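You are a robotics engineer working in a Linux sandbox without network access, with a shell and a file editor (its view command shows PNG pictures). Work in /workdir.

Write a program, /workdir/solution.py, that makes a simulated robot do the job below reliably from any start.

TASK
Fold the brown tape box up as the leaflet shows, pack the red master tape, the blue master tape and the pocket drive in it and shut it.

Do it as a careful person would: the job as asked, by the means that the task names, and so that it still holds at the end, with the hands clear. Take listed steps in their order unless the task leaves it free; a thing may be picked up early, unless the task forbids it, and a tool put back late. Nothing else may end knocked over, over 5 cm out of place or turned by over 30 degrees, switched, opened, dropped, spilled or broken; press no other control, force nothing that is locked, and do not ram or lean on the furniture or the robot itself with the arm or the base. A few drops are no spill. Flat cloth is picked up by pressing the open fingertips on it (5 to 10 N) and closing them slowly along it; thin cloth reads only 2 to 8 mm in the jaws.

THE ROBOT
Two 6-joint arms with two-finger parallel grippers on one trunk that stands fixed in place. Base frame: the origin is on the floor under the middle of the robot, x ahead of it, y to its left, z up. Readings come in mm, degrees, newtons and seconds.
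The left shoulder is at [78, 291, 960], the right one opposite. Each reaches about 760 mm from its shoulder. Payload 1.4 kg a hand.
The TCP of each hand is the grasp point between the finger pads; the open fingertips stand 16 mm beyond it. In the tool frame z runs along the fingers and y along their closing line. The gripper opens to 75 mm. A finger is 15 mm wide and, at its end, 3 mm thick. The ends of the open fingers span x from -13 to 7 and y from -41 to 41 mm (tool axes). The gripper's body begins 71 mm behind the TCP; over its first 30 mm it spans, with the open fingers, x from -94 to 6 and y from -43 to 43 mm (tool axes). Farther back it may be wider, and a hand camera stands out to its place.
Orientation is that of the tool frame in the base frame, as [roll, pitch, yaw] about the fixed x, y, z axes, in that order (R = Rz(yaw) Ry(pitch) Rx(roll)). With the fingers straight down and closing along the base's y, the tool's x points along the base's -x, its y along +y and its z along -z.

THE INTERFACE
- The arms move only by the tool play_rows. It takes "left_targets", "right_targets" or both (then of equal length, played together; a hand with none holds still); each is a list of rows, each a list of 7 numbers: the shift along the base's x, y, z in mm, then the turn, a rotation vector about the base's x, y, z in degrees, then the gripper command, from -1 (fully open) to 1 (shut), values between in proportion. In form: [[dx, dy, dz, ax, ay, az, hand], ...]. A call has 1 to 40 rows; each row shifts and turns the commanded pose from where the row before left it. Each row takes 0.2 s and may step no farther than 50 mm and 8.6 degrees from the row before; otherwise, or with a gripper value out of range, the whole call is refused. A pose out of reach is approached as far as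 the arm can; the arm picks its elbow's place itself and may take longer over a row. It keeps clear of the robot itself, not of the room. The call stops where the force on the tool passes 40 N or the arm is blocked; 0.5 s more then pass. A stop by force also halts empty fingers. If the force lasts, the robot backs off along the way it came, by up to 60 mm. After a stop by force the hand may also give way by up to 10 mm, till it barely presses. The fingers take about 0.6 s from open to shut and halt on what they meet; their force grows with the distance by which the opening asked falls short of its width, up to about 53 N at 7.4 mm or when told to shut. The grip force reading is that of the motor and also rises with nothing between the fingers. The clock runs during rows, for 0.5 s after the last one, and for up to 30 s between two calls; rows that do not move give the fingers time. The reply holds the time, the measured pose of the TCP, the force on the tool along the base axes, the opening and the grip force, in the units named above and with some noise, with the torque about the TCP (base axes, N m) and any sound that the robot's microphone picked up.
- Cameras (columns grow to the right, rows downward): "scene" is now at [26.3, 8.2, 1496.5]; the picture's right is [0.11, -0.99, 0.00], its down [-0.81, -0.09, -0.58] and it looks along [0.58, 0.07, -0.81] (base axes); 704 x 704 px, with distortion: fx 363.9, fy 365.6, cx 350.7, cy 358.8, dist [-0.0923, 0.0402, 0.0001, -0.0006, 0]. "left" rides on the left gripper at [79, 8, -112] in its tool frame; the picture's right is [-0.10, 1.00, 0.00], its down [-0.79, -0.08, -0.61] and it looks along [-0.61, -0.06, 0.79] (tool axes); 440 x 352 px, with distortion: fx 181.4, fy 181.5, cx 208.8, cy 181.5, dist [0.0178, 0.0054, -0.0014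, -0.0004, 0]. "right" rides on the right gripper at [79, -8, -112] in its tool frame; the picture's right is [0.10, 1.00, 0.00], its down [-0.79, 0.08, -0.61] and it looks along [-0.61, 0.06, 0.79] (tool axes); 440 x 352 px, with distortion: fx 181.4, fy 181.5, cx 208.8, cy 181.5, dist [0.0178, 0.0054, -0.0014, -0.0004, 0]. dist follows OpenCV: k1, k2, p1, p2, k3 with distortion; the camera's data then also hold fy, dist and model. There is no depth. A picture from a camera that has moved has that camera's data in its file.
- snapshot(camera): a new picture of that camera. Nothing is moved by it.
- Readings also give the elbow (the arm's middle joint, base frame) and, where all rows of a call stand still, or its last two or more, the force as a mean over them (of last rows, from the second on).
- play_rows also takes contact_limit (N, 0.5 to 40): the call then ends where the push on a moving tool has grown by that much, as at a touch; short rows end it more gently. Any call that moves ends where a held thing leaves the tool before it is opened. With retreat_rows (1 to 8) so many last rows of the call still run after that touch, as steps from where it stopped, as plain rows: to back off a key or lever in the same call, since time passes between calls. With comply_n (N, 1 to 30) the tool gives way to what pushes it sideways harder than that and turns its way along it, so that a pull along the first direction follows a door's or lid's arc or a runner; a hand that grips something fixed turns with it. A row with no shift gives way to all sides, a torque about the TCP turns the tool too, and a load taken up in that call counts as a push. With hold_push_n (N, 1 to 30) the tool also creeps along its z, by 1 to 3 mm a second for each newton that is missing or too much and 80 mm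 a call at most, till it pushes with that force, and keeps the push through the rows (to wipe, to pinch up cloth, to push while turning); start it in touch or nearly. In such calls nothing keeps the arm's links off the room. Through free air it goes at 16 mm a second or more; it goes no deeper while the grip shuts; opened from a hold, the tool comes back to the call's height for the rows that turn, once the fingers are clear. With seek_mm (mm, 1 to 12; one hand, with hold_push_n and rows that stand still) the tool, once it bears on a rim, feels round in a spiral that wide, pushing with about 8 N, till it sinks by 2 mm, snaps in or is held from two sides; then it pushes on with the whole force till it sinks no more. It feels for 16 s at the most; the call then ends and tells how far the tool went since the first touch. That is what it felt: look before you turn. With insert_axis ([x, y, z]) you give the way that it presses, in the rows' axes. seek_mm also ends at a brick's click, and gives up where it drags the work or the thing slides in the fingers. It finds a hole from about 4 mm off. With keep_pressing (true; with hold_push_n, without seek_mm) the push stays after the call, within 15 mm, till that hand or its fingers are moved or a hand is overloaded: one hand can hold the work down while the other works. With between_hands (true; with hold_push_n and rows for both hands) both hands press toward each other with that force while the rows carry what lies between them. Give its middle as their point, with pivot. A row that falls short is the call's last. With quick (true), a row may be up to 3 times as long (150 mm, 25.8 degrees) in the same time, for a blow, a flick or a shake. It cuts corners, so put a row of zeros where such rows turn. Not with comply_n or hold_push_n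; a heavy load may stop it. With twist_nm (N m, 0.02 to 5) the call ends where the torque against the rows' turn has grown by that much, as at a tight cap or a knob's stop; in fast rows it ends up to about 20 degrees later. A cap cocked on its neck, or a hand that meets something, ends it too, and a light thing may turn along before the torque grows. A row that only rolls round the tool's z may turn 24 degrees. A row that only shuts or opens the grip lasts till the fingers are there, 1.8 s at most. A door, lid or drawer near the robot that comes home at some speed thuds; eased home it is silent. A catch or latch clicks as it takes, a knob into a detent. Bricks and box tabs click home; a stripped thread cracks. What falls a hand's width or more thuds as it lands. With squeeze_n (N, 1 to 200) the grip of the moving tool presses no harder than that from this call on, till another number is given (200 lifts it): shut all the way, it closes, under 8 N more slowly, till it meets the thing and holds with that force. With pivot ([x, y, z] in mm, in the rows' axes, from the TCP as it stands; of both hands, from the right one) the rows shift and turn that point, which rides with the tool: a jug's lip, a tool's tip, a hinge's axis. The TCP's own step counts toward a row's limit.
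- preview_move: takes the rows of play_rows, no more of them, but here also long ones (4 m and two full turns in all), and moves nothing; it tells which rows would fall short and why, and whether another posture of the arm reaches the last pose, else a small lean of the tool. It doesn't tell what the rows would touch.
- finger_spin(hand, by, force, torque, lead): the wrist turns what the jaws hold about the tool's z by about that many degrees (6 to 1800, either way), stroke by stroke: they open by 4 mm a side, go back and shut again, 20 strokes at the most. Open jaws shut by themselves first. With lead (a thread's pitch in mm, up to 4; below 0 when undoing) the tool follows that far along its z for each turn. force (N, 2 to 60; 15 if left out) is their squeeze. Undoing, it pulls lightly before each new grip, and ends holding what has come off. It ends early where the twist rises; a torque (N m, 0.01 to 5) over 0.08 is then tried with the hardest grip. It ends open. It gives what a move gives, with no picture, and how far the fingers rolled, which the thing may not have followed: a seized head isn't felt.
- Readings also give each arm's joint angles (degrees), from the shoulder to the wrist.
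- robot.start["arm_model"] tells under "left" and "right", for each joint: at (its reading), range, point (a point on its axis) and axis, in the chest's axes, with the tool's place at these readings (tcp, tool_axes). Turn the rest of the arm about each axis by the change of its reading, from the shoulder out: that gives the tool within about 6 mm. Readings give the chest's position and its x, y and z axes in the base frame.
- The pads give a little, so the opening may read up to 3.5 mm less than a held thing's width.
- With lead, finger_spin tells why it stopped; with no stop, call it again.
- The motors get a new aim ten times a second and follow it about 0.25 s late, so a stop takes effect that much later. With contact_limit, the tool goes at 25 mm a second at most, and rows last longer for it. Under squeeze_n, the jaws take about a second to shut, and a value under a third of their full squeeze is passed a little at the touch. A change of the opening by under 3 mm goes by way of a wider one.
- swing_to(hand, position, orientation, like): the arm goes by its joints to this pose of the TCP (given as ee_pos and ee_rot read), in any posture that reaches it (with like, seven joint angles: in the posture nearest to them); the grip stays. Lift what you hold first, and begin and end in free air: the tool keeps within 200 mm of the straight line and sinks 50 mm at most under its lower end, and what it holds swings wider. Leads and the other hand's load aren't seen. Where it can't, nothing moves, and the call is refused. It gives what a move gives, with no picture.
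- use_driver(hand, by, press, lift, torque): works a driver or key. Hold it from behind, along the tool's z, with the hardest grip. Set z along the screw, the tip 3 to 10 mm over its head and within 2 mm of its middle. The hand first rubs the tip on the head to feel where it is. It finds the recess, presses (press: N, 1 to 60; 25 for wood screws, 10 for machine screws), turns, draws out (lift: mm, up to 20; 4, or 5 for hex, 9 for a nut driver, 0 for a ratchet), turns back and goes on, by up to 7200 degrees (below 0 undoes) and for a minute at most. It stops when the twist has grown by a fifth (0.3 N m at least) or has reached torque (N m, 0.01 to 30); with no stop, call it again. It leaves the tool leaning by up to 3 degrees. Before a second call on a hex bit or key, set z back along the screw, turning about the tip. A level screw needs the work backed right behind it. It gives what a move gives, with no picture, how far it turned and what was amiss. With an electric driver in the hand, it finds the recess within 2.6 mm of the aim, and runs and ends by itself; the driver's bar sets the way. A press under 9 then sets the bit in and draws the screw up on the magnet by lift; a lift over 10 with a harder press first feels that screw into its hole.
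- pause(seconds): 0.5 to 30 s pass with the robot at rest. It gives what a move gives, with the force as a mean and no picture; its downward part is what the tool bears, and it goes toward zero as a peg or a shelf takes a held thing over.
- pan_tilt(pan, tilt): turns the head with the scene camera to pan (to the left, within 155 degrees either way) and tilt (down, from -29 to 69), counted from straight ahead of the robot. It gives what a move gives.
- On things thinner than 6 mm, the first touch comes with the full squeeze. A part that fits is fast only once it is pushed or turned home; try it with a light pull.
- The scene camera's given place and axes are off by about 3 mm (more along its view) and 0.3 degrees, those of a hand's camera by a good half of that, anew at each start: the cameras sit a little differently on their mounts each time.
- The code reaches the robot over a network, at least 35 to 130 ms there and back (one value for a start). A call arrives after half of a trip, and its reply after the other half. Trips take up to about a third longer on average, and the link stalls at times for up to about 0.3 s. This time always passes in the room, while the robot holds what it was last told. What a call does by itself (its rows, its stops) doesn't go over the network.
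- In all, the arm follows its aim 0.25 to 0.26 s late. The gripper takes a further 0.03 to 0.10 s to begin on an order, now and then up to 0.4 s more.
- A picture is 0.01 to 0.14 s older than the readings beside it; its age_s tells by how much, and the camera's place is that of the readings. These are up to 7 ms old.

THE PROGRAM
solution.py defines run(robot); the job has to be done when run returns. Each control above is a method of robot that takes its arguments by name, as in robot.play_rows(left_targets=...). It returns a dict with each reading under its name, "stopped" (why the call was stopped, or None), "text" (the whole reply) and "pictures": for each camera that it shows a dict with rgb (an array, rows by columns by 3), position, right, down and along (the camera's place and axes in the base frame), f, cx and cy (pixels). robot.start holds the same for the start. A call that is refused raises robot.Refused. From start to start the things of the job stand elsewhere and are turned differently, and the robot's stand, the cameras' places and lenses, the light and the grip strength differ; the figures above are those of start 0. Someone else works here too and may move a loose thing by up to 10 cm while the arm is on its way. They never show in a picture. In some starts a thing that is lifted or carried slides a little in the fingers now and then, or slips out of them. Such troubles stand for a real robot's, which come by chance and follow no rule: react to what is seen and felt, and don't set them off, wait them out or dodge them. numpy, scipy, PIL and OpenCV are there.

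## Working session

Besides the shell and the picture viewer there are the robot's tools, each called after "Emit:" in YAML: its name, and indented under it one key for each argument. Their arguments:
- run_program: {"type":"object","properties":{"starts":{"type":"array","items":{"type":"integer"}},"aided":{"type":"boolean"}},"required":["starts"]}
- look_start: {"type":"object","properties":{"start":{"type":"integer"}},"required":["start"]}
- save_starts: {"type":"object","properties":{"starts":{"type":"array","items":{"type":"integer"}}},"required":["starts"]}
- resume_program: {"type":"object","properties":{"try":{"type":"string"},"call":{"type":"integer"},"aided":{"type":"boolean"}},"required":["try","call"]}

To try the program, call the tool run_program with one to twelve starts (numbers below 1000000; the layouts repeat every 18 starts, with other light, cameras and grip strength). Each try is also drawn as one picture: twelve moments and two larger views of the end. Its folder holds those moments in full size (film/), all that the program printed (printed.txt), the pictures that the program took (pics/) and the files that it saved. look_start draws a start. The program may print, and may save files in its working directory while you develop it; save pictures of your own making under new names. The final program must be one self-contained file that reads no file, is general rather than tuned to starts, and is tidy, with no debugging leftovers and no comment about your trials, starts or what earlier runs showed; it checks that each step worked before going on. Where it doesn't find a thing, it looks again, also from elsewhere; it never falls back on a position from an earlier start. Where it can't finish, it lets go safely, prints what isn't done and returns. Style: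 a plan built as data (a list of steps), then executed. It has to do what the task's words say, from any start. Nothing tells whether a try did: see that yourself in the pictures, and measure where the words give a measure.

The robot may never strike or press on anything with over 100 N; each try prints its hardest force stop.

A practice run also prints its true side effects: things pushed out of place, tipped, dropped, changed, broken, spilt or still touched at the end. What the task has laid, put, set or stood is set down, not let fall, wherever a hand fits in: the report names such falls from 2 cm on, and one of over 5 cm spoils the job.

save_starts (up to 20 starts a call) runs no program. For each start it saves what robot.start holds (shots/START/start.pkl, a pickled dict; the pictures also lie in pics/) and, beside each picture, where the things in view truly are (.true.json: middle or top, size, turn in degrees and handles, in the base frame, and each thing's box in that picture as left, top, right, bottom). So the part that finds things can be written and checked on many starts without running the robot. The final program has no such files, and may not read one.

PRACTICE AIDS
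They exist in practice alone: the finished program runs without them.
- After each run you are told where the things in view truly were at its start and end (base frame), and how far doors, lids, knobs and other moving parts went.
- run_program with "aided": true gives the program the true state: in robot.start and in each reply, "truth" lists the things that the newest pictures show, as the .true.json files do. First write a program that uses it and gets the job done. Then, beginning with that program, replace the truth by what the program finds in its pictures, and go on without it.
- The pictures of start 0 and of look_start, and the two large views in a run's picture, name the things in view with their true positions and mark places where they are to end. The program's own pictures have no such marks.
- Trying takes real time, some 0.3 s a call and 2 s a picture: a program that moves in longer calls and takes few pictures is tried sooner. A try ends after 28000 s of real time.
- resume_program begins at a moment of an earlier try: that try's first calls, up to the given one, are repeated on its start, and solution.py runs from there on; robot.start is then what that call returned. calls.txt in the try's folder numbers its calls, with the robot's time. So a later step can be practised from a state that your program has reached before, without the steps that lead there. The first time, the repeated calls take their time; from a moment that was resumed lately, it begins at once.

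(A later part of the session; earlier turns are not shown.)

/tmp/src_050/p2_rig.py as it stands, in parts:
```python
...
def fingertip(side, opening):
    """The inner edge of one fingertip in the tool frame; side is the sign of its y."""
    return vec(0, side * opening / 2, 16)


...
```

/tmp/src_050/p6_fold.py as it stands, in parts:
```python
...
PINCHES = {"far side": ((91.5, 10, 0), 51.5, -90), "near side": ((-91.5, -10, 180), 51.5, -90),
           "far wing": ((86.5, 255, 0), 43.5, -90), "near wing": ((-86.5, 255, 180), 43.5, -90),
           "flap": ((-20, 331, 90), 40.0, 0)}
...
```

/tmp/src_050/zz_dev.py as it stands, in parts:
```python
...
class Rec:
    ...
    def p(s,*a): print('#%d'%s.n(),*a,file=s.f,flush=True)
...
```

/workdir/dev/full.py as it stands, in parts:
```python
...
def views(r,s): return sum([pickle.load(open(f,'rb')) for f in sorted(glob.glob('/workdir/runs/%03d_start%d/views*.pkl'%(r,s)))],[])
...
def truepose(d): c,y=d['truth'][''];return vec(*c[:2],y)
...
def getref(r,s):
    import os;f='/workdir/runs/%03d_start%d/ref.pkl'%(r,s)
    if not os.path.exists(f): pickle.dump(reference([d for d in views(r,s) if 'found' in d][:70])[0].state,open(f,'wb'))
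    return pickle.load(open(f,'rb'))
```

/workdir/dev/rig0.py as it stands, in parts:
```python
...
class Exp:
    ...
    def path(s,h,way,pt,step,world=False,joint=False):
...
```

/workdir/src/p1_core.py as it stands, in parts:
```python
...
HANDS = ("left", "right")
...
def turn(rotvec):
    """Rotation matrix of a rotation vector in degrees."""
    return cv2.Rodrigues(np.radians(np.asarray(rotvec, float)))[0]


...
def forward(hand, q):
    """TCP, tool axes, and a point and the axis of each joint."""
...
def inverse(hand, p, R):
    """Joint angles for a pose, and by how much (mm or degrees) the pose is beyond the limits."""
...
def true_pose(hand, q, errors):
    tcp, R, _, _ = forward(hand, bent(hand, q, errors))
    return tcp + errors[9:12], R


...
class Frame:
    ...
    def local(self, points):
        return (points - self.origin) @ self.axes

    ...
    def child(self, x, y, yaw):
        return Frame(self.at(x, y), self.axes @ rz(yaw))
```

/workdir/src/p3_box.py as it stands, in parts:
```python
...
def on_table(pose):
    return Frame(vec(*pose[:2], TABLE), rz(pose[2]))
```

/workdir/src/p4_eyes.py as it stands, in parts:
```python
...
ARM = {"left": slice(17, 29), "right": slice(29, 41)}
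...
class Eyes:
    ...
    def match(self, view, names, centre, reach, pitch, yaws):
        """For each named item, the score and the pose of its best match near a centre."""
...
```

```bash
cd /workdir; sed -n '/^def slide/,$p' /tmp/src_049/p5_job.py; cat runs/050_start32/log.txt | cut -c1-200 | sed -n '/roll and lock/,$p' | head -90
```

```text
def slide(rig, hand, goal, shift, push, grip):
    """Presses the fingertips on a flat thing and drags it along; grip is the share of the push that friction takes."""
    pulling = goal.but(force=push * (grip * unit(shift) - Z), rows=2)
    end = pulling.but(place=goal.place + shift, pace=12.0)
    rig.go(hand, *press_down(goal, push), pulling, end, end.but(rows=2))
    rig.go(hand, end.but(place=vec(*rig.where(hand, goal.point)[:2], goal.place[2]), force=-push * Z, rows=2))
    lift_off(rig, hand)


def hold_down(job, hand, y, push, lean):
    """Presses the shut fingertips on the box, the hand leaning away from the other one."""
    goal = lambda height: Goal(job.box.at(0, y, height), job.box.axes @ rx(-side_of(hand) * lean) @ DOWN, 0)
    job.approach(hand, lambda: goal(70))
    job.rig.go(hand, *press_down(goal(1), push))


def bring_box(job, purpose, good=None):
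    """Slides the box toward its pose for a purpose until it lies well."""
    pose = job.station(purpose)
    for _ in range(7):
        if good() if good else np.all(np.abs(job.eyes.pose - pose) < (9, 14, 3.5)):
            return
        if not shift_box(job, pose):
            drag_box(job, pose)
        say('  moved', REC.angles())  # DEV
    raise Trouble("the box would not slide into place")


def shift_box(job, pose):
    """Takes the box by a standing wall and slides it to a pose; says whether there was a wall within reach."""
    rig, eyes = job.rig, job.eyes

    def way(grip):
        _, x, y, spin = grip
        start = eyes.pose
        count = int(max(2, np.linalg.norm(pose[:2] - start[:2]) / 40, abs(pose[2] - start[2]) / 6))
        return [Goal(frame.at(x, y, 30), frame.axes @ rz(spin) @ DOWN, 0, pace=16.0)
                for frame in map(on_table, np.linspace(start, pose, count + 1))]
    grips = [("right", 0, -94, 0), ("left", 0, -94, 0)] * int(eyes.angle("inner wall") > 60)
    grips += [(hand, side * 92, y, spin) for side, name in ((1, "far side"), (-1, "near side")) if eyes.angle(name) > 70
              for hand in HANDS for y in (30, 0, 55, -40) for spin in (-90, 90)]
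    grip = next((grip for grip in grips if all(rig.reaches(grip[0], goal, 8) and goal.place[0] > 255 for goal in way(grip))), None)
    if grip is None:
        return False
    hand, over = grip[0], lambda: way(grip)[0].but(place=way(grip)[0].place + 45 * Z, opening=40)
    job.approach(hand, over)
    path = way(grip)
    rig.go(hand, over(), path[0].but(opening=40))
    rig.go(hand, path[0], path[0].but(rows=3), *path[1:], path[-1].but(rows=2))
    rig.go(hand, path[-1].but(opening=40, rows=2), path[-1].but(opening=40, place=path[-1].place + 45 * Z))
    eyes.moved(pose, 6.0)
    job.overview()
    return True


def drag_box(job, pose):
    """Presses on the base and drags the box some way toward a pose."""
    rig = job.rig

    def goal(height):
        spot = job.box.at(0, 55, height)
        outward = atan2d(*(spot - shoulder("left"))[1::-1])
        leaning = [Goal(spot, rz(outward) @ ry(-lean) @ rz(-90) @ DOWN, 0) for lean in (0, 10, 20, 30, 40)]
        return next((goal for goal in leaning if rig.reaches("left", goal, 25)), leaning[-1])
    job.approach("left", lambda: goal(70))
    shift = on_table(pose).at(0, 55) - job.box.at(0, 55)
    slide(rig, "left", goal(1), shift * min(1.0, 130 / np.linalg.norm(shift)), 7.0, 0.55)
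    job.eyes.moved(spread=30.0)
    job.overview()
#175 ===== roll and lock the front wall t=365 box(395,128,1)6/0 nS=84 nFE=82 BW=-0
#182 lifted l want [-64 -95  58] is [-63 -96  58] F [-2  2 -1] w2 box(395,125,20)7/9 nFE=90 
#183 under r want [ -10 -188   12] is [  -8 -190   10] F [ 1 -1 -2] w0 box(385,132,21)10/10 FW=2 nFE=87 
#189 square l want [-35  45   1] is [-44  48   1] F [-2 -1 22] w59 box(384,135,0)11/0 nS=91 FW=6 nFE=82 WT=3 IW=3 
#190 up r want [-10 -97  93] is [-10 -90 101] F [-1 -2  1] w62 box(384,136,0)11/0 FW=90 nFE=90 WT=8 IW=6 fS=83 fFE=91 
#191 f[0. 0.] r want [-10 -80  94] is [-11 -73  94] F [-3 -5  1] w61 WT=24 IW=13 
#192 f[-0. -0.] r want [-10 -67  85] is [-11 -63  82] F [-3 -3  3] w62 WT=44 fFE=94 
#193 f[0. 0.] r want [-10 -60  72] is [-10 -58  65] F [-2 -1  5] w62 WT=66 fFE=98 
#194 f[-0.  1.] r want [-10 -57  61] is [-10 -58  57] F [-1  0  5] w60 WT=69 IW=25 fS=86 
#195 f[-0.  1.] r want [-10 -58  50] is [-10 -59  49] F [-2 -1  4] w54 FW=89 WT=75 IW=33 fS=88 fFE=94 
#196 f[0. 0.] r want [-10 -99  40] is [ -11 -102   31] F [-1 -2  5] w42 WT=77 IW=49 fFE=91 
#197   (left the tool)
#198 f[0. 1.] r want [-10 -99  36] is [ -12 -102   16] F [-3 -1  5] w35 box(385,136,0)11/0 WT=96 fS=90 
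#199 f[0. 3.] r want [-10 -99  36] is [ -13 -102   16] F [-2 -1  1] w36 IW=50 
#200 f[0. 6.] r want [-10 -99  36] is [ -12 -101   17] F [4 2 1] w35  
#201 f[0. 8.] r want [-10 -99  28] is [ -13 -101   17] F [-5 -4  1] w28 IW=58 
#202 f[0. 8.] r want [-10 -99  28] is [ -12 -101   17] F [ 0 -2  0] w28  
#203 f[0. 8.] r want [-10 -99  28] is [ -12 -101   17] F [ 1 -1  1] w28  
#204 f[0. 8.] r want [-10 -99  20] is [-12 -98  18] F [ 1 -4  0] w23 WT=92 IW=68 
#205 shut r want [-10 -99  18] is [ -12 -100   19] F [-2 -3  1] w8 WT=70 IW=111 fS=88 
#206 sq28 r want [-10 -99  18] is [ -12 -100   19] F [-1 -3  0] w8  
#207 sq20 r want [-10 -99  18] is [-11 -99  19] F [-2 -2  1] w8  
#208 sq14 r want [-10 -99  18] is [-11 -99  19] F [-1 -3  1] w8  
#209 sq10 r want [-10 -99  18] is [-11 -99  19] F [-1 -2  0] w8  
#210 sq8 r want [-10 -99  18] is [-11 -99  19] F [-1 -3 -1] w8  
#211 again r want [-10 -99  18] is [ -12 -100   19] F [-1 -3  0] w8  
#212 lean-6 r want [-10 -99  14] is [ -11 -101   18] F [-3 -4 10] w10 FW=90 WT=74 IW=106 
#213 lean-12 r want [-10 -99  14] is [  -9 -100   18] F [ 1 -6  9] w11 WT=77 IW=103 
#214 lean6 r want [-10 -99  14] is [ -11 -102   15] F [ 3  4 10] w10  
#215 again r want [-10 -99  18] is [-12 -99  17] F [-6 -6 -1] w8 WT=80 IW=100 ['heard: click, click']
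#216 push16 r want [-10 -99  10] is [ -12 -102   14] F [ 1  1 18] w9  
#217 push24 r want [-10 -99  10] is [ -12 -102    3] F [ 1  1 22] w9 WT=82 IW=98 
#218 again r want [-10 -99  18] is [-11 -99  10] F [ 8  1 -1] w8  
#220 off r want [-10 -95  88] is [-10 -96  88] F [-1  0 -2] w26  
#225 ===== fold up the far wing t=442 
#233   lift from 0 tilt 53: w 52>13 box(379,132,1)13/0 
#247   lift from 0 tilt 51: w 49>13 box(374,127,1)15/0 
#261   lift from 1 tilt 45: w 52>14 box(369,122,1)17/0 
#265 look l    0.83 0.88 s5 n145 d[2.9 4.  0.5] WT:23/81 IW:48/98
#271   moved box(377,15,1)8/0 
#279   lift from 2 tilt 53: w 49>13 box(372,12,1)10/0 
#293   lift from 3 tilt 53: w 52>13 box(366,9,1)12/0 
#302   lift from 2 tilt 53: w 48>14 box(360,4,1)14/0 
#313 look l  far wing 0 0.96 0.90 s1 n97 d[ 4.6 -1.8  0.7] fW:9/0
#316   lift from 0 tilt 53: w 55>14 box(356,2,1)16/0 
#325   lift from 1 tilt 53: w 62>14 box(356,1,1)16/0 fW=5
#334   lift from 4 tilt 53: w 60>14 box(353,-2,1)17/0 fW=20
#344   lift from 19 tilt 53: w 62>36 box(347,-8,1)19/0 fW=78
#359   lift from 40 tilt 53: w 61>17 box(346,-9,1)19/0 fW=130
#365 look l  far wing 73 0.51 0.76 s0 n130 d[ 4.6 -2.2  0.8] 
#367   over from 73 w 18/19 box(345,-11,1)20/0 fW=160
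#373 look l FAILED far wing 94 0.38 0.76 s1 n132 d[ 4.7 -2.   0.8] 
#373 look l  far wing 95 0.47 0.78 s0 n132 d[3.3 0.4 1.5] 
#373 ===== fold up the near wing t=700 box(344,-11,1)20/0 fW=93
#382   moved box(443,7,1)12/0 
#385 look s  near wing -1 0.87 0.76 s0 n279 d[ 5.7 -2.   0. ] WT:72/81
#475 look s  near wing -2 0.86 0.77 s0 n281 d[ 6.4 -1.5  0.1] WT:71/81
#502 TROUBLE the near wing does not stay up 
#565 look s  near wing -1 0.86 0.78 s0 n280 d[ 6.9 -1.7  0.2] WT:71/81
#605 look s  near wing -1 0.86 0.78 s0 n274 d[ 7.2 -1.6  0.2] nBE:73/82
#627 TROUBLE the near wing does not stay up 
#629 END 
#629 wall 716 sim 909.1
```

```bash
cd /workdir; cat runs/050_start22/log.txt | cut -c1-200 | sed -n '/roll and lock/,$p' | head -120
```

```text
#191 ===== roll and lock the front wall t=395 box(397,126,1)6/0 nS=84 nFE=83
#198 lifted l want [-64 -96  58] is [-62 -94  59] F [-2  2  0] w2 box(396,124,21)6/9 nFE=90 
#199 under r want [ -10 -188   12] is [  -8 -191   11] F [ 2 -1 -1] w0 box(388,130,22)9/10 nS=83 nFE=87 FW=1 
#203 look l    0.53 0.85 s7 n106 d[ 5.8 -2.6  0.7] 
#205 square l want [-35  45   1] is [-39  49   2] F [-3 -1 22] w58 box(388,134,0)9/0 nS=91 nFE=83 FW=5 WT=3 IW=2 
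#206 up r want [-10 -97  93] is [ -9 -89 100] F [-2 -2  2] w62 nFE=90 FW=84 WT=8 IW=7 fS=82 fFE=89 
#207 f[0. 0.] r want [-10 -80  94] is [ -9 -70  97] F [-2 -2  2] w62 FW=90 WT=14 IW=12 fFE=91 
#208 f[-1. -1.] r want [-10 -67  85] is [-10 -65  85] F [-3 -2  4] w62 WT=27 
#209 f[0. 0.] r want [-10 -60  72] is [-11 -59  70] F [1 0 5] w62 WT=52 fFE=96 
#210 f[-0.  0.] r want [-10 -57  61] is [-10 -56  60] F [1 0 6] w60 WT=70 IW=14 fS=85 
#211 f[-0. -0.] r want [-10 -58  50] is [-10 -56  55] F [-1  0  7] w54 WT=72 IW=22 
#212 f[-0. -1.] r want [-10 -58  50] is [-10 -57  51] F [0 0 7] w54 IW=30 fS=87 
#213 f[0. 0.] r want [-10 -99  40] is [-15 -94  25] F [-1  0  3] w44 FW=88 WT=95 IW=35 fS=90 fFE=90 
#214 f[0. 2.] r want [-10 -99  40] is [-15 -93  26] F [-2  0  2] w44  
#215 f[0. 4.] r want [-10 -99  40] is [-14 -91  29] F [4 3 1] w44 IW=31 
#216 f[0. 5.] r want [-10 -99  36] is [-15 -90  28] F [-2 -1  2] w35 WT=97 IW=37 
#217 f[0. 6.] r want [-10 -99  28] is [-15 -90  27] F [-4 -3  4] w25 IW=50 
#218 f[0. 6.] r want [-10 -99  20] is [-15 -87  26] F [-2 -2  2] w20 IW=61 
#219 shut r want [-10 -99  18] is [-14 -85  27] F [-3 -3  3] w14 WT=79 IW=89 
#220 sq28 r want [-10 -99  18] is [-14 -85  27] F [-3 -2  3] w14  
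#221 sq20 r want [-10 -99  18] is [-14 -85  27] F [-2 -1  3] w14 IW=90 
#222 sq14 r want [-10 -99  18] is [-14 -85  27] F [ 0 -2  2] w14  
#223 sq10 r want [-10 -99  18] is [-14 -85  27] F [-2 -2  3] w14 WT=78 
#224 sq8 r want [-10 -99  18] is [-14 -85  27] F [-2 -1  3] w14  
#225 again r want [-10 -99  18] is [-14 -85  27] F [-2 -4  3] w12 FW=89 WT=74 IW=98 
#226 push16 r want [-10 -99  10] is [-15 -87  21] F [-2  1 18] w13  
#227 push24 r want [-10 -99  10] is [-16 -86   3] F [ 0  3 20] w15 IW=100 
#228 again r want [-10 -99  18] is [-13 -89   9] F [ 7  4 -3] w9 WT=71 IW=109 
#229 lean-6 r want [-10 -99  14] is [-14 -88   7] F [-1  0  6] w9 WT=74 IW=106 
#230 lean-12 r want [-10 -99  14] is [ -9 -82  10] F [-2 -6  9] w11 box(388,135,0)9/0  
#231 lean6 r want [-10 -99  14] is [-14 -91   6] F [1 7 5] w11 box(388,134,0)9/0  
#232 again r want [-10 -99  18] is [-15 -89   8] F [-5 -2 -4] w9 box(389,133,0)8/0 WT=78 IW=103 
#234 off r want [-10 -94  88] is [-10 -92  90] F [3 2 0] w26  
#239 ===== fold up the far wing t=472 box(389,133,0)9/0 
#247   lift from 0 tilt 53: w 65>14 box(389,133,1)9/0 IW=101
#256   lift from 0 tilt 53: w 66>14 box(390,134,1)8/0 fW=11
#265   lift from 10 tilt 53: w 65>17 box(384,129,1)11/0 fW=16
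#282   stopped stopped in row 15 (left hand): the force on the to box(381,127,1)12/0 nS=90 fW=23
#287 look l  far wing 22 0.94 0.44 s0 n125 d[2.5 3.2 0.7] 
#291   lift from 22 tilt 53: w 62>36 box(370,121,1)14/0 fW=77
#306   lift from 39 tilt 47: w 48>16 box(369,120,1)14/0 fW=131
#314   over from 74 w 19/19 box(370,120,1)14/0 fW=156
#320 ===== fold up the near wing t=619 fW=91
#329   moved box(448,6,1)12/0 
#332 look s  near wing 0 0.89 0.59 s0 n271 d[4.2 3.5 0.3] 
#337   lift from 0 tilt 49: w 66>13 box(445,6,1)12/0 nW=4
#341 look s  near wing 5 0.88 0.60 s2 n284 d[5.1 3.5 0.7] 
#346 look s  near wing 5 0.87 0.57 s0 n279 d[4.8 3.4 0.6] 
#351 look s  near wing 5 0.87 0.59 s0 n288 d[4.9 3.5 0.7] 
#356 look s  near wing 4 0.87 0.59 s0 n285 d[4.9 3.7 0.7] 
#361 look s  near wing 4 0.88 0.59 s0 n285 d[5.  3.8 0.7] 
#366 look s  near wing 4 0.88 0.60 s0 n287 d[4.9 3.8 0.7] 
#371 look s  near wing 5 0.88 0.59 s0 n286 d[4.8 3.7 0.7] 
#376 look s  near wing 4 0.88 0.60 s0 n285 d[4.9 3.8 0.7] 
#381 look s  near wing 4 0.88 0.60 s0 n286 d[4.9 3.7 0.7] 
#386 look s  near wing 4 0.88 0.60 s0 n286 d[4.9 3.8 0.7] 
#391 look s  near wing 4 0.88 0.59 s0 n282 d[4.8 3.9 0.7] 
#396 look s  near wing 4 0.88 0.59 s0 n284 d[4.8 3.8 0.7] 
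#401 look s  near wing 5 0.88 0.60 s0 n287 d[4.8 3.8 0.7] 
#406 look s  near wing 4 0.88 0.59 s0 n284 d[4.8 3.9 0.7] 
#411 look s  near wing 4 0.88 0.59 s0 n286 d[4.8 3.8 0.7] 
#416 look s  near wing 4 0.89 0.59 s0 n287 d[4.7 3.8 0.6] 
#421 look s  near wing 4 0.88 0.58 s0 n280 d[4.7 3.7 0.6] 
#426 look s  near wing 4 0.89 0.59 s0 n285 d[4.7 3.8 0.6] 
#431 look s  near wing 4 0.89 0.59 s0 n280 d[4.6 3.8 0.6] 
#436 look s  near wing 4 0.89 0.59 s0 n290 d[4.7 3.7 0.6] 
#441 look s  near wing 4 0.89 0.60 s0 n290 d[4.7 3.8 0.7] 
#446 look s  near wing 4 0.89 0.60 s0 n290 d[4.7 3.9 0.7] IW:110/101
#451 look s  near wing 4 0.89 0.59 s0 n291 d[4.7 3.9 0.7] 
#453 TROUBLE the near wing does not stay up 
#461 look s  near wing 4 0.89 0.60 s0 n293 d[5.5 3.2 0.7] 
#466 look s  near wing 5 0.89 0.59 s0 n289 d[5.5 3.1 0.6] 
#471 look s  near wing 4 0.89 0.59 s0 n287 d[5.4 3.1 0.6] 
#476 look s  near wing 5 0.89 0.59 s0 n291 d[5.4 3.1 0.6] 
#481 look s  near wing 4 0.89 0.59 s0 n290 d[5.5 3.3 0.6] 
#486 look s  near wing 4 0.89 0.59 s0 n289 d[5.6 3.3 0.7] 
#491 look s  near wing 4 0.89 0.59 s0 n289 d[5.5 3.4 0.6] 
#496 look s  near wing 4 0.90 0.59 s0 n289 d[5.5 3.4 0.6] 
#501 look s  near wing 4 0.89 0.59 s0 n294 d[5.5 3.3 0.6] 
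#506 look s  near wing 4 0.90 0.60 s0 n293 d[5.4 3.1 0.6] 
#511 look s  near wing 4 0.90 0.58 s0 n291 d[5.3 3.2 0.6] 
#516 look s  near wing 4 0.90 0.59 s0 n293 d[5.4 3.3 0.6] 
#521 look s  near wing 4 0.90 0.60 s0 n294 d[5.5 3.3 0.6] 
#536 look s  near wing 4 0.90 0.59 s0 n293 d[5.4 3.2 0.6] 
#541 look s  near wing 4 0.90 0.60 s0 n290 d[5.5 3.1 0.6] 
#546 look s  near wing 4 0.90 0.59 s0 n293 d[5.4 3.  0.6] 
#551 look s  near wing 4 0.90 0.59 s0 n295 d[5.4 3.  0.6] 
#556 look s  near wing 4 0.90 0.59 s0 n294 d[5.4 3.  0.6] 
#561 look s  near wing 4 0.90 0.59 s0 n294 d[5.4 3.  0.6] 
#566 look s  near wing 4 0.90 0.59 s0 n293 d[5.5 3.  0.6] 
#571 look s  near wing 4 0.90 0.58 s0 n293 d[5.4 3.  0.6] 
#576 look s  near wing 4 0.90 0.60 s0 n294 d[5.5 3.1 0.6] 
#578 TROUBLE the near wing does not stay up 
#580 END 
#580 wall 673 sim 856.0
```

```bash
cd /workdir; cat > dev/lifts.py <<'EOF'
import sys;sys.path.insert(0,'/workdir/dev')
from full import *
import re
def one(r,s):
    L=pickle.load(open('/workdir/runs/%03d_start%d/log.pkl'%(r,s),'rb'));V=[d for d in views(r,s) if 'found' in d];ref=getref(r,s)
    crease=None
    for line in open('/workdir/runs/%03d_start%d/log.txt'%(r,s)):
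        m=re.match(r'#(\d+) ===== fold up the (\w+ ?\w*) t',line)
        if m: crease=m[2].strip()
        m=re.match(r'#(\d+)   lift from (\d+) tilt (\d+): w (\d+)>(\d+)(.*)',line)
        if not m or int(m[2])>6: continue
        n=int(m[1]);d=[d for d in V if d['n']<n][-1];nxt=[d for d in V if d['n']>n][:1]
        fr=on_table(truepose(d)).child(*PINCHES[crease][0]);out=[]
        for k in range(d['n']+1,d['n']+3):
            o=L[k][2];q=np.array(o['left_joint angles'])[[0,1,3,4,5,6]];t,Rr=true_pose('left',q,ref[ARM['left']]);w=o['left_grip_width']
            tips=sorted([fr.local(t+Rr@fingertip(sd,w)) for sd in(1,-1)],key=lambda p:p[0])
            out.append('in(%3.0f,%4.1f) out(%3.0f,%4.1f) F%s g%.0f'%(tips[0][0],tips[0][2],tips[1][0],tips[1][2],(fr.axes.T@o['left_contact_force']).round().astype(int),o['left_grasp_force']))
        print(s,crease,'%2.0f>%2.0f'%(d['truth'][crease],nxt[0]['truth'][crease] if nxt else -1),' | '.join(out),'w',m[4])
for a in sys.argv[2:]: one(int(sys.argv[1]),int(a))
EOF
rm -f runs/050_*/ref.pkl; time python3 dev/lifts.py 50 22 32 35 30
```

```text
22 far side -0> 4 in(-20,-0.8) out( 55,-5.1) F[-2 -1 17] g0 | in(-17,-1.5) out( 52,-5.1) F[ 2 -1 16] g7 w 69
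22 far side  4>15 in(-22,-0.3) out( 52,-4.9) F[-1 -1 16] g0 | in(-17,-0.4) out( 50,-3.8) F[ 1 -2 16] g8 w 67
22 near side  0>12 in(-14, 2.7) out( 61, 0.7) F[-2  0 20] g0 | in(-12, 3.1) out( 55, 1.2) F[ 1  1 20] g10 w 67
22 far wing  0> 0 in(-24, 1.7) out( 50,-2.3) F[ 0 -1 20] g0 | in(-19, 1.2) out( 46,-1.7) F[ 3 -1 16] g8 w 65
22 far wing  0>11 in(-25, 1.5) out( 49,-2.6) F[-4  0 20] g0 | in(-21, 1.3) out( 45,-1.7) F[ 2 -1 15] g13 w 66
22 near wing  0> 4 in(-22, 2.6) out( 53, 0.2) F[-1  0 24] g0 | in(-19, 3.2) out( 47, 0.8) F[ 1  0 17] g6 w 66
32 far side  0>10 in(-18, 0.2) out( 56,-3.6) F[-2  1 18] g0 | in(-16, 0.0) out( 51,-3.4) F[ 1 -1 15] g10 w 67
32 near side  0>10 in(-15, 3.6) out( 59, 1.9) F[-2  0 20] g0 | in(-15, 3.8) out( 54, 2.2) F[ 2  0 19] g8 w 68
32 far wing  0> 0 in(-30, 4.6) out( 44,-0.7) F[-3 -1 23] g0 | in(-11, 1.2) out( 41,-0.4) F[ 0  1 18] g0 w 52
32 far wing  0> 0 in(-31, 5.0) out( 42,-0.5) F[-3  0 23] g0 | in( -9, 0.8) out( 40,-0.5) F[ 2 -1 19] g0 w 49
32 far wing  0> 0 in(-33, 5.6) out( 41, 0.1) F[-4 -1 23] g0 | in(-14, 2.1) out( 38, 0.3) F[-2 -1 19] g0 w 52
32 far wing  0> 0 in(-34, 4.3) out( 41,-1.0) F[-3 -1 21] g0 | in(-11, 0.9) out( 38,-0.3) F[-1  0 19] g0 w 49
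32 far wing  0> 0 in(-33, 4.5) out( 41,-0.9) F[-5  0 22] g0 | in(-13, 1.1) out( 39,-0.3) F[-1  0 16] g0 w 52
32 far wing  0> 0 in(-33, 4.8) out( 42,-0.3) F[-3  0 21] g0 | in( -8, 1.3) out( 39, 0.4) F[-1  0 19] g3 w 48
32 far wing  0> 0 in(-33, 5.5) out( 42, 0.2) F[-3  1 24] g0 | in(-16, 2.6) out( 40, 0.9) F[-1 -1 19] g0 w 55
32 far wing  0> 5 in(-30, 4.1) out( 45,-1.2) F[-4  0 22] g0 | in(-19, 1.9) out( 44,-0.8) F[ 1  1 19] g10 w 62
32 far wing  5>20 in(-30, 3.8) out( 44,-1.6) F[-4  0 22] g0 | in(-17, 1.6) out( 43,-1.1) F[ 2  0 17] g8 w 60
35 far side  0> 0 in(-17,-1.7) out( 56,-5.7) F[-7  2 17] g0 | in(-13,-1.8) out( 53,-4.5) F[ 3 -1 16] g10 w 67
35 far side  0> 0 in(-17,-1.6) out( 58,-5.4) F[-1 -1 16] g0 | in(-16,-2.4) out( 53,-5.4) F[ 3 -1 16] g10 w 69
35 far side  0> 0 in(-18,-0.8) out( 56,-5.5) F[-6  1 15] g0 | in(-13,-2.1) out( 52,-4.9) F[-2  1 15] g9 w 65
35 far side  0> 2 in(-18,-1.8) out( 57,-5.9) F[-6  1 18] g0 | in(-13,-2.3) out( 53,-5.3) F[ 3 -3 16] g12 w 66
35 far side  2>10 in(-16,-1.5) out( 58,-5.3) F[-1 -1 16] g0 | in(-13,-1.9) out( 52,-5.0) F[ 3 -1 15] g9 w 65
real	0m34.807s
user	1m6.075s
sys	0m1.136s
```

```bash
cd /workdir; python3 - <<'EOF'
import re
s=open('dev/lifts.py').read()
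s=s.replace("        print(s,crease","        o=L[d['n']+1][2];q=np.array(o['left_joint angles'])[[0,1,3,4,5,6]];t,Rr=true_pose('left',q,d['state'][ARM['left']]);f2=on_table(d['state'][:3]).child(*PINCHES[crease][0]);tips=sorted([f2.local(t+Rr@fingertip(sd,75)) for sd in(1,-1)],key=lambda p:p[0]);out=[out[0],'believed in %s'%tips[0],'dbox %s'%(d['state'][:3]-truepose(d)),'darm %s'%(d['state'][ARM['left']]-ref[ARM['left']])[[0,1,2,3,4,5,9,10,11]]]\n        print(s,crease")
exec(s.replace("sys.argv[2:]","[22,32]").replace("int(sys.argv[1])","50"))
EOF
```

```text
22 far side -0> 4 in(-20,-0.8) out( 55,-5.1) F[-2 -1 17] g0 | believed in [-19.9   1.2  -0.8] | dbox [ 0.8  3.5 -0.2] | darm [-0.8  1.4 -0.4 -1.   0.2 -0.4 -7.1  2.   3.3] w 69
22 far side  4>15 in(-22,-0.3) out( 52,-4.9) F[-1 -1 16] g0 | believed in [-20.3  -1.2  -0.5] | dbox [-0.8  4.7  0.6] | darm [-0.8  1.4 -0.6 -0.6  0.1 -0.3 -6.2  2.7  2.3] w 67
22 near side  0>12 in(-14, 2.7) out( 61, 0.7) F[-2  0 20] g0 | believed in [-15.3  -1.3   2.4] | dbox [-1.6  3.1  0.9] | darm [-0.7  1.4 -0.4 -0.8  0.1 -0.1 -5.9  3.3  2.8] w 67
22 far wing  0> 0 in(-24, 1.7) out( 50,-2.3) F[ 0 -1 20] g0 | believed in [-25.9   0.2   0.3] | dbox [ 3.4  6.1 -0. ] | darm [-0.5  1.3 -1.   0.4  0.1  0.1 -0.6  2.4 -1.6] w 65
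22 far wing  0>11 in(-25, 1.5) out( 49,-2.6) F[-4  0 20] g0 | believed in [-26.1  -0.1   0.2] | dbox [3.6 5.8 0.3] | darm [-0.5  1.2 -0.9  0.3  0.   0.1 -0.5  1.5 -1.4] w 66
22 near wing  0> 4 in(-22, 2.6) out( 53, 0.2) F[-1  0 24] g0 | believed in [-21.8   0.7   1.2] | dbox [3.6 2.6 0.3] | darm [-0.5  0.9 -0.6  0.1 -0.2  0.1  0.6 -0.6 -0.5] w 66
32 far side  0>10 in(-18, 0.2) out( 56,-3.6) F[-2  1 18] g0 | believed in [-19.9  -1.1  -2.1] | dbox [ 1.3 -3.7  0.4] | darm [-0.8  1.3 -0.7 -0.3 -0.2 -0.5 -7.4 -3.4  1. ] w 67
32 near side  0>10 in(-15, 3.6) out( 59, 1.9) F[-2  0 20] g0 | believed in [-13.2  -0.2   1.6] | dbox [ 1.7 -2.  -0.1] | darm [-0.7  1.2 -0.7  0.  -0.1 -0.3 -5.4 -2.  -0.1] w 68
32 far wing  0> 0 in(-30, 4.6) out( 44,-0.7) F[-3 -1 23] g0 | believed in [-33.8   1.4   3.2] | dbox [ 4.8  1.4 -0.2] | darm [-0.6  0.8 -0.9  0.9 -0.  -0.2  0.4 -1.9 -2.9] w 52
32 far wing  0> 0 in(-31, 5.0) out( 42,-0.5) F[-3  0 23] g0 | believed in [-34.1   2.4   3.9] | dbox [4.5 0.6 0.4] | darm [-0.7  0.5 -0.6  0.6 -0.1 -0.2  0.1 -4.  -2.1] w 49
32 far wing  0> 0 in(-33, 5.6) out( 41, 0.1) F[-4 -1 23] g0 | believed in [-34.    2.9   4.5] | dbox [ 3.4 -0.   0.7] | darm [-0.7  0.5 -0.4  0.5 -0.2 -0.3 -0.2 -4.7 -1.8] w 52
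32 far wing  0> 0 in(-34, 4.3) out( 41,-1.0) F[-3 -1 21] g0 | believed in [-34.    0.7   3.7] | dbox [ 4.5 -1.5  0.5] | darm [-0.8  0.4 -0.4  0.5 -0.1 -0.3  0.1 -5.9 -1.7] w 49
32 far wing  0> 0 in(-33, 4.5) out( 41,-0.9) F[-5  0 22] g0 | believed in [-33.5   2.3   3.8] | dbox [ 4.9 -1.6  0.7] | darm [-0.8  0.4 -0.4  0.4 -0.1 -0.3 -0.5 -6.  -1.8] w 52
32 far wing  0> 0 in(-33, 4.8) out( 42,-0.3) F[-3  0 21] g0 | believed in [-33.6   1.6   4. ] | dbox [ 4.1 -0.6  0.6] | darm [-0.8  0.4 -0.4  0.4 -0.1 -0.3 -0.8 -6.1 -1.8] w 48
32 far wing  0> 0 in(-33, 5.5) out( 42, 0.2) F[-3  1 24] g0 | believed in [-33.6   1.9   4.5] | dbox [ 4.6 -1.8  0.7] | darm [-0.8  0.4 -0.4  0.4 -0.2 -0.3 -1.1 -6.3 -2. ] w 55
32 far wing  0> 5 in(-30, 4.1) out( 45,-1.2) F[-4  0 22] g0 | believed in [-32.9   2.2   3. ] | dbox [ 4.8 -1.2  0.3] | darm [-0.8  0.4 -0.4  0.4 -0.2 -0.3 -1.2 -6.5 -1.9] w 62
32 far wing  5>20 in(-30, 3.8) out( 44,-1.6) F[-4  0 22] g0 | believed in [-32.3   3.1   2.6] | dbox [ 4.7 -1.9  0.4] | darm [-0.8  0.4 -0.4  0.4 -0.2 -0.2 -1.1 -6.5 -2. ] w 60
```

```bash
cd /workdir; cat > dev/stic.py <<'EOF'
import sys;sys.path.insert(0,'/workdir/dev')
from full import *
np.set_printoptions(precision=2)
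def trace(r,s):
    L=pickle.load(open('/workdir/runs/%03d_start%d/log.pkl'%(r,s),'rb'));jq=lambda o,h:np.array(o[h+'_joint angles'])[[0,1,3,4,5,6]]
    P={h:list(forward(h,jq(L[0][2],h))[:2]) for h in HANDS};Q={h:jq(L[0][2],h) for h in HANDS};D={h:np.zeros(6) for h in HANDS};out=[]
    for n,(name,k,o) in enumerate(L):
        if name=='play_rows':
            for h in HANDS:
                for row in k.get(h+'_targets') or []:
                    P[h]=[P[h][0]+row[:3],turn(row[3:6])@P[h][1]];q=inverse(h,*P[h])[0];D[h]=np.clip(D[h]+(q-Q[h])/.6,-1,1);Q[h]=q
            if o.get('stopped'):
                for h in HANDS: Q[h]=jq(o,h);P[h]=list(forward(h,Q[h])[:2]);D[h]*=0
            for h in HANDS:
                if k.get(h+'_targets'): out.append((n,h,Q[h].copy(),jq(o,h),D[h].copy(),np.array(o[h+'_contact_force']),L[n+1][0] if n+1<len(L) else '',jq(L[n+1][2],h) if n+1<len(L) and L[n+1][0]=='pause' else None))
        if name=='swing_to':
            h=k['hand'];P[h]=[np.array(k['position']),Rotation.from_euler('xyz',k['orientation'],degrees=True).as_matrix()];Q[h]=inverse(h,*P[h])[0]
    return out
if __name__=='__main__':
  for r,s in [(50,22),(50,30),(50,32),(50,35),(49,0),(49,12),(49,17),(49,4)]:
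    T=trace(r,s)
    for h in HANDS:
        A=[t for t in T if t[1]==h and t[6]=='pause' and np.linalg.norm(t[5])<7 and np.abs(t[2]-t[3]).max()<2.5]
        e=np.array([t[2]-t[7] for t in A]);d=np.array([t[4] for t in A]);res=[]
        for j in range(6):
            M=np.c_[d[:,j],np.ones(len(d))];c=np.linalg.lstsq(M,e[:,j],rcond=None)[0];res.append('%.2f%+.2f~%.2f'%(*c,np.std(e[:,j]-M@c)))
        print(s,h[0],len(A),' '.join(res))
EOF
python3 dev/stic.py
```

```text
22 l 89 0.04-0.01~0.25 0.44-0.02~0.30 0.31+0.05~0.39 0.14-0.05~0.31 0.10+0.01~0.14 0.10-0.07~0.25
22 r 13 0.25+0.05~0.11 0.40+0.01~0.30 0.24-0.21~0.40 -0.09+0.36~0.35 0.03-0.16~0.15 0.30+0.11~0.24
30 l 29 0.26-0.08~0.19 0.19+0.03~0.18 0.30-0.07~0.28 0.27+0.17~0.21 0.12+0.01~0.19 0.37-0.27~0.26
30 r 17 0.24-0.00~0.11 0.40+0.10~0.11 0.49-0.21~0.25 0.24-0.07~0.27 0.70+0.48~0.10 0.28-0.06~0.11
32 l 68 -0.06+0.04~0.39 0.50-0.20~0.23 0.27-0.14~0.39 0.25+0.02~0.29 0.06-0.00~0.27 0.10-0.08~0.39
32 r 15 0.12-0.00~0.17 0.29+0.04~0.20 0.33-0.19~0.18 0.24+0.16~0.23 -0.01-0.19~0.18 0.19-0.04~0.19
35 l 23 0.07+0.06~0.24 0.48-0.10~0.33 0.46+0.01~0.65 0.37-0.06~0.41 0.06+0.03~0.14 0.22+0.03~0.28
35 r 17 0.15-0.09~0.19 0.34+0.19~0.24 0.16+0.01~0.54 0.07-0.17~0.31 0.15+0.02~0.15 0.24-0.14~0.26Traceback (most recent call last):
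  File "/workdir/dev/stic.py", line 21, in <module>
    T=trace(r,s)
  File "/workdir/dev/stic.py", line 5, in trace
    L=pickle.load(open('/workdir/runs/%03d_start%d/log.pkl'%(r,s),'rb'));jq=lambda o,h:np.array(o[h+'_joint angles'])[[0,1,3,4,5,6]]
                  ~~~~^^^^^^^^^^^^^^^^^^^^^^^^^^^^^^^^^^^^^^^^^^^^^^^^^
FileNotFoundError: [Errno 2] No such file or directory: '/workdir/runs/049_start0/log.pkl'
```

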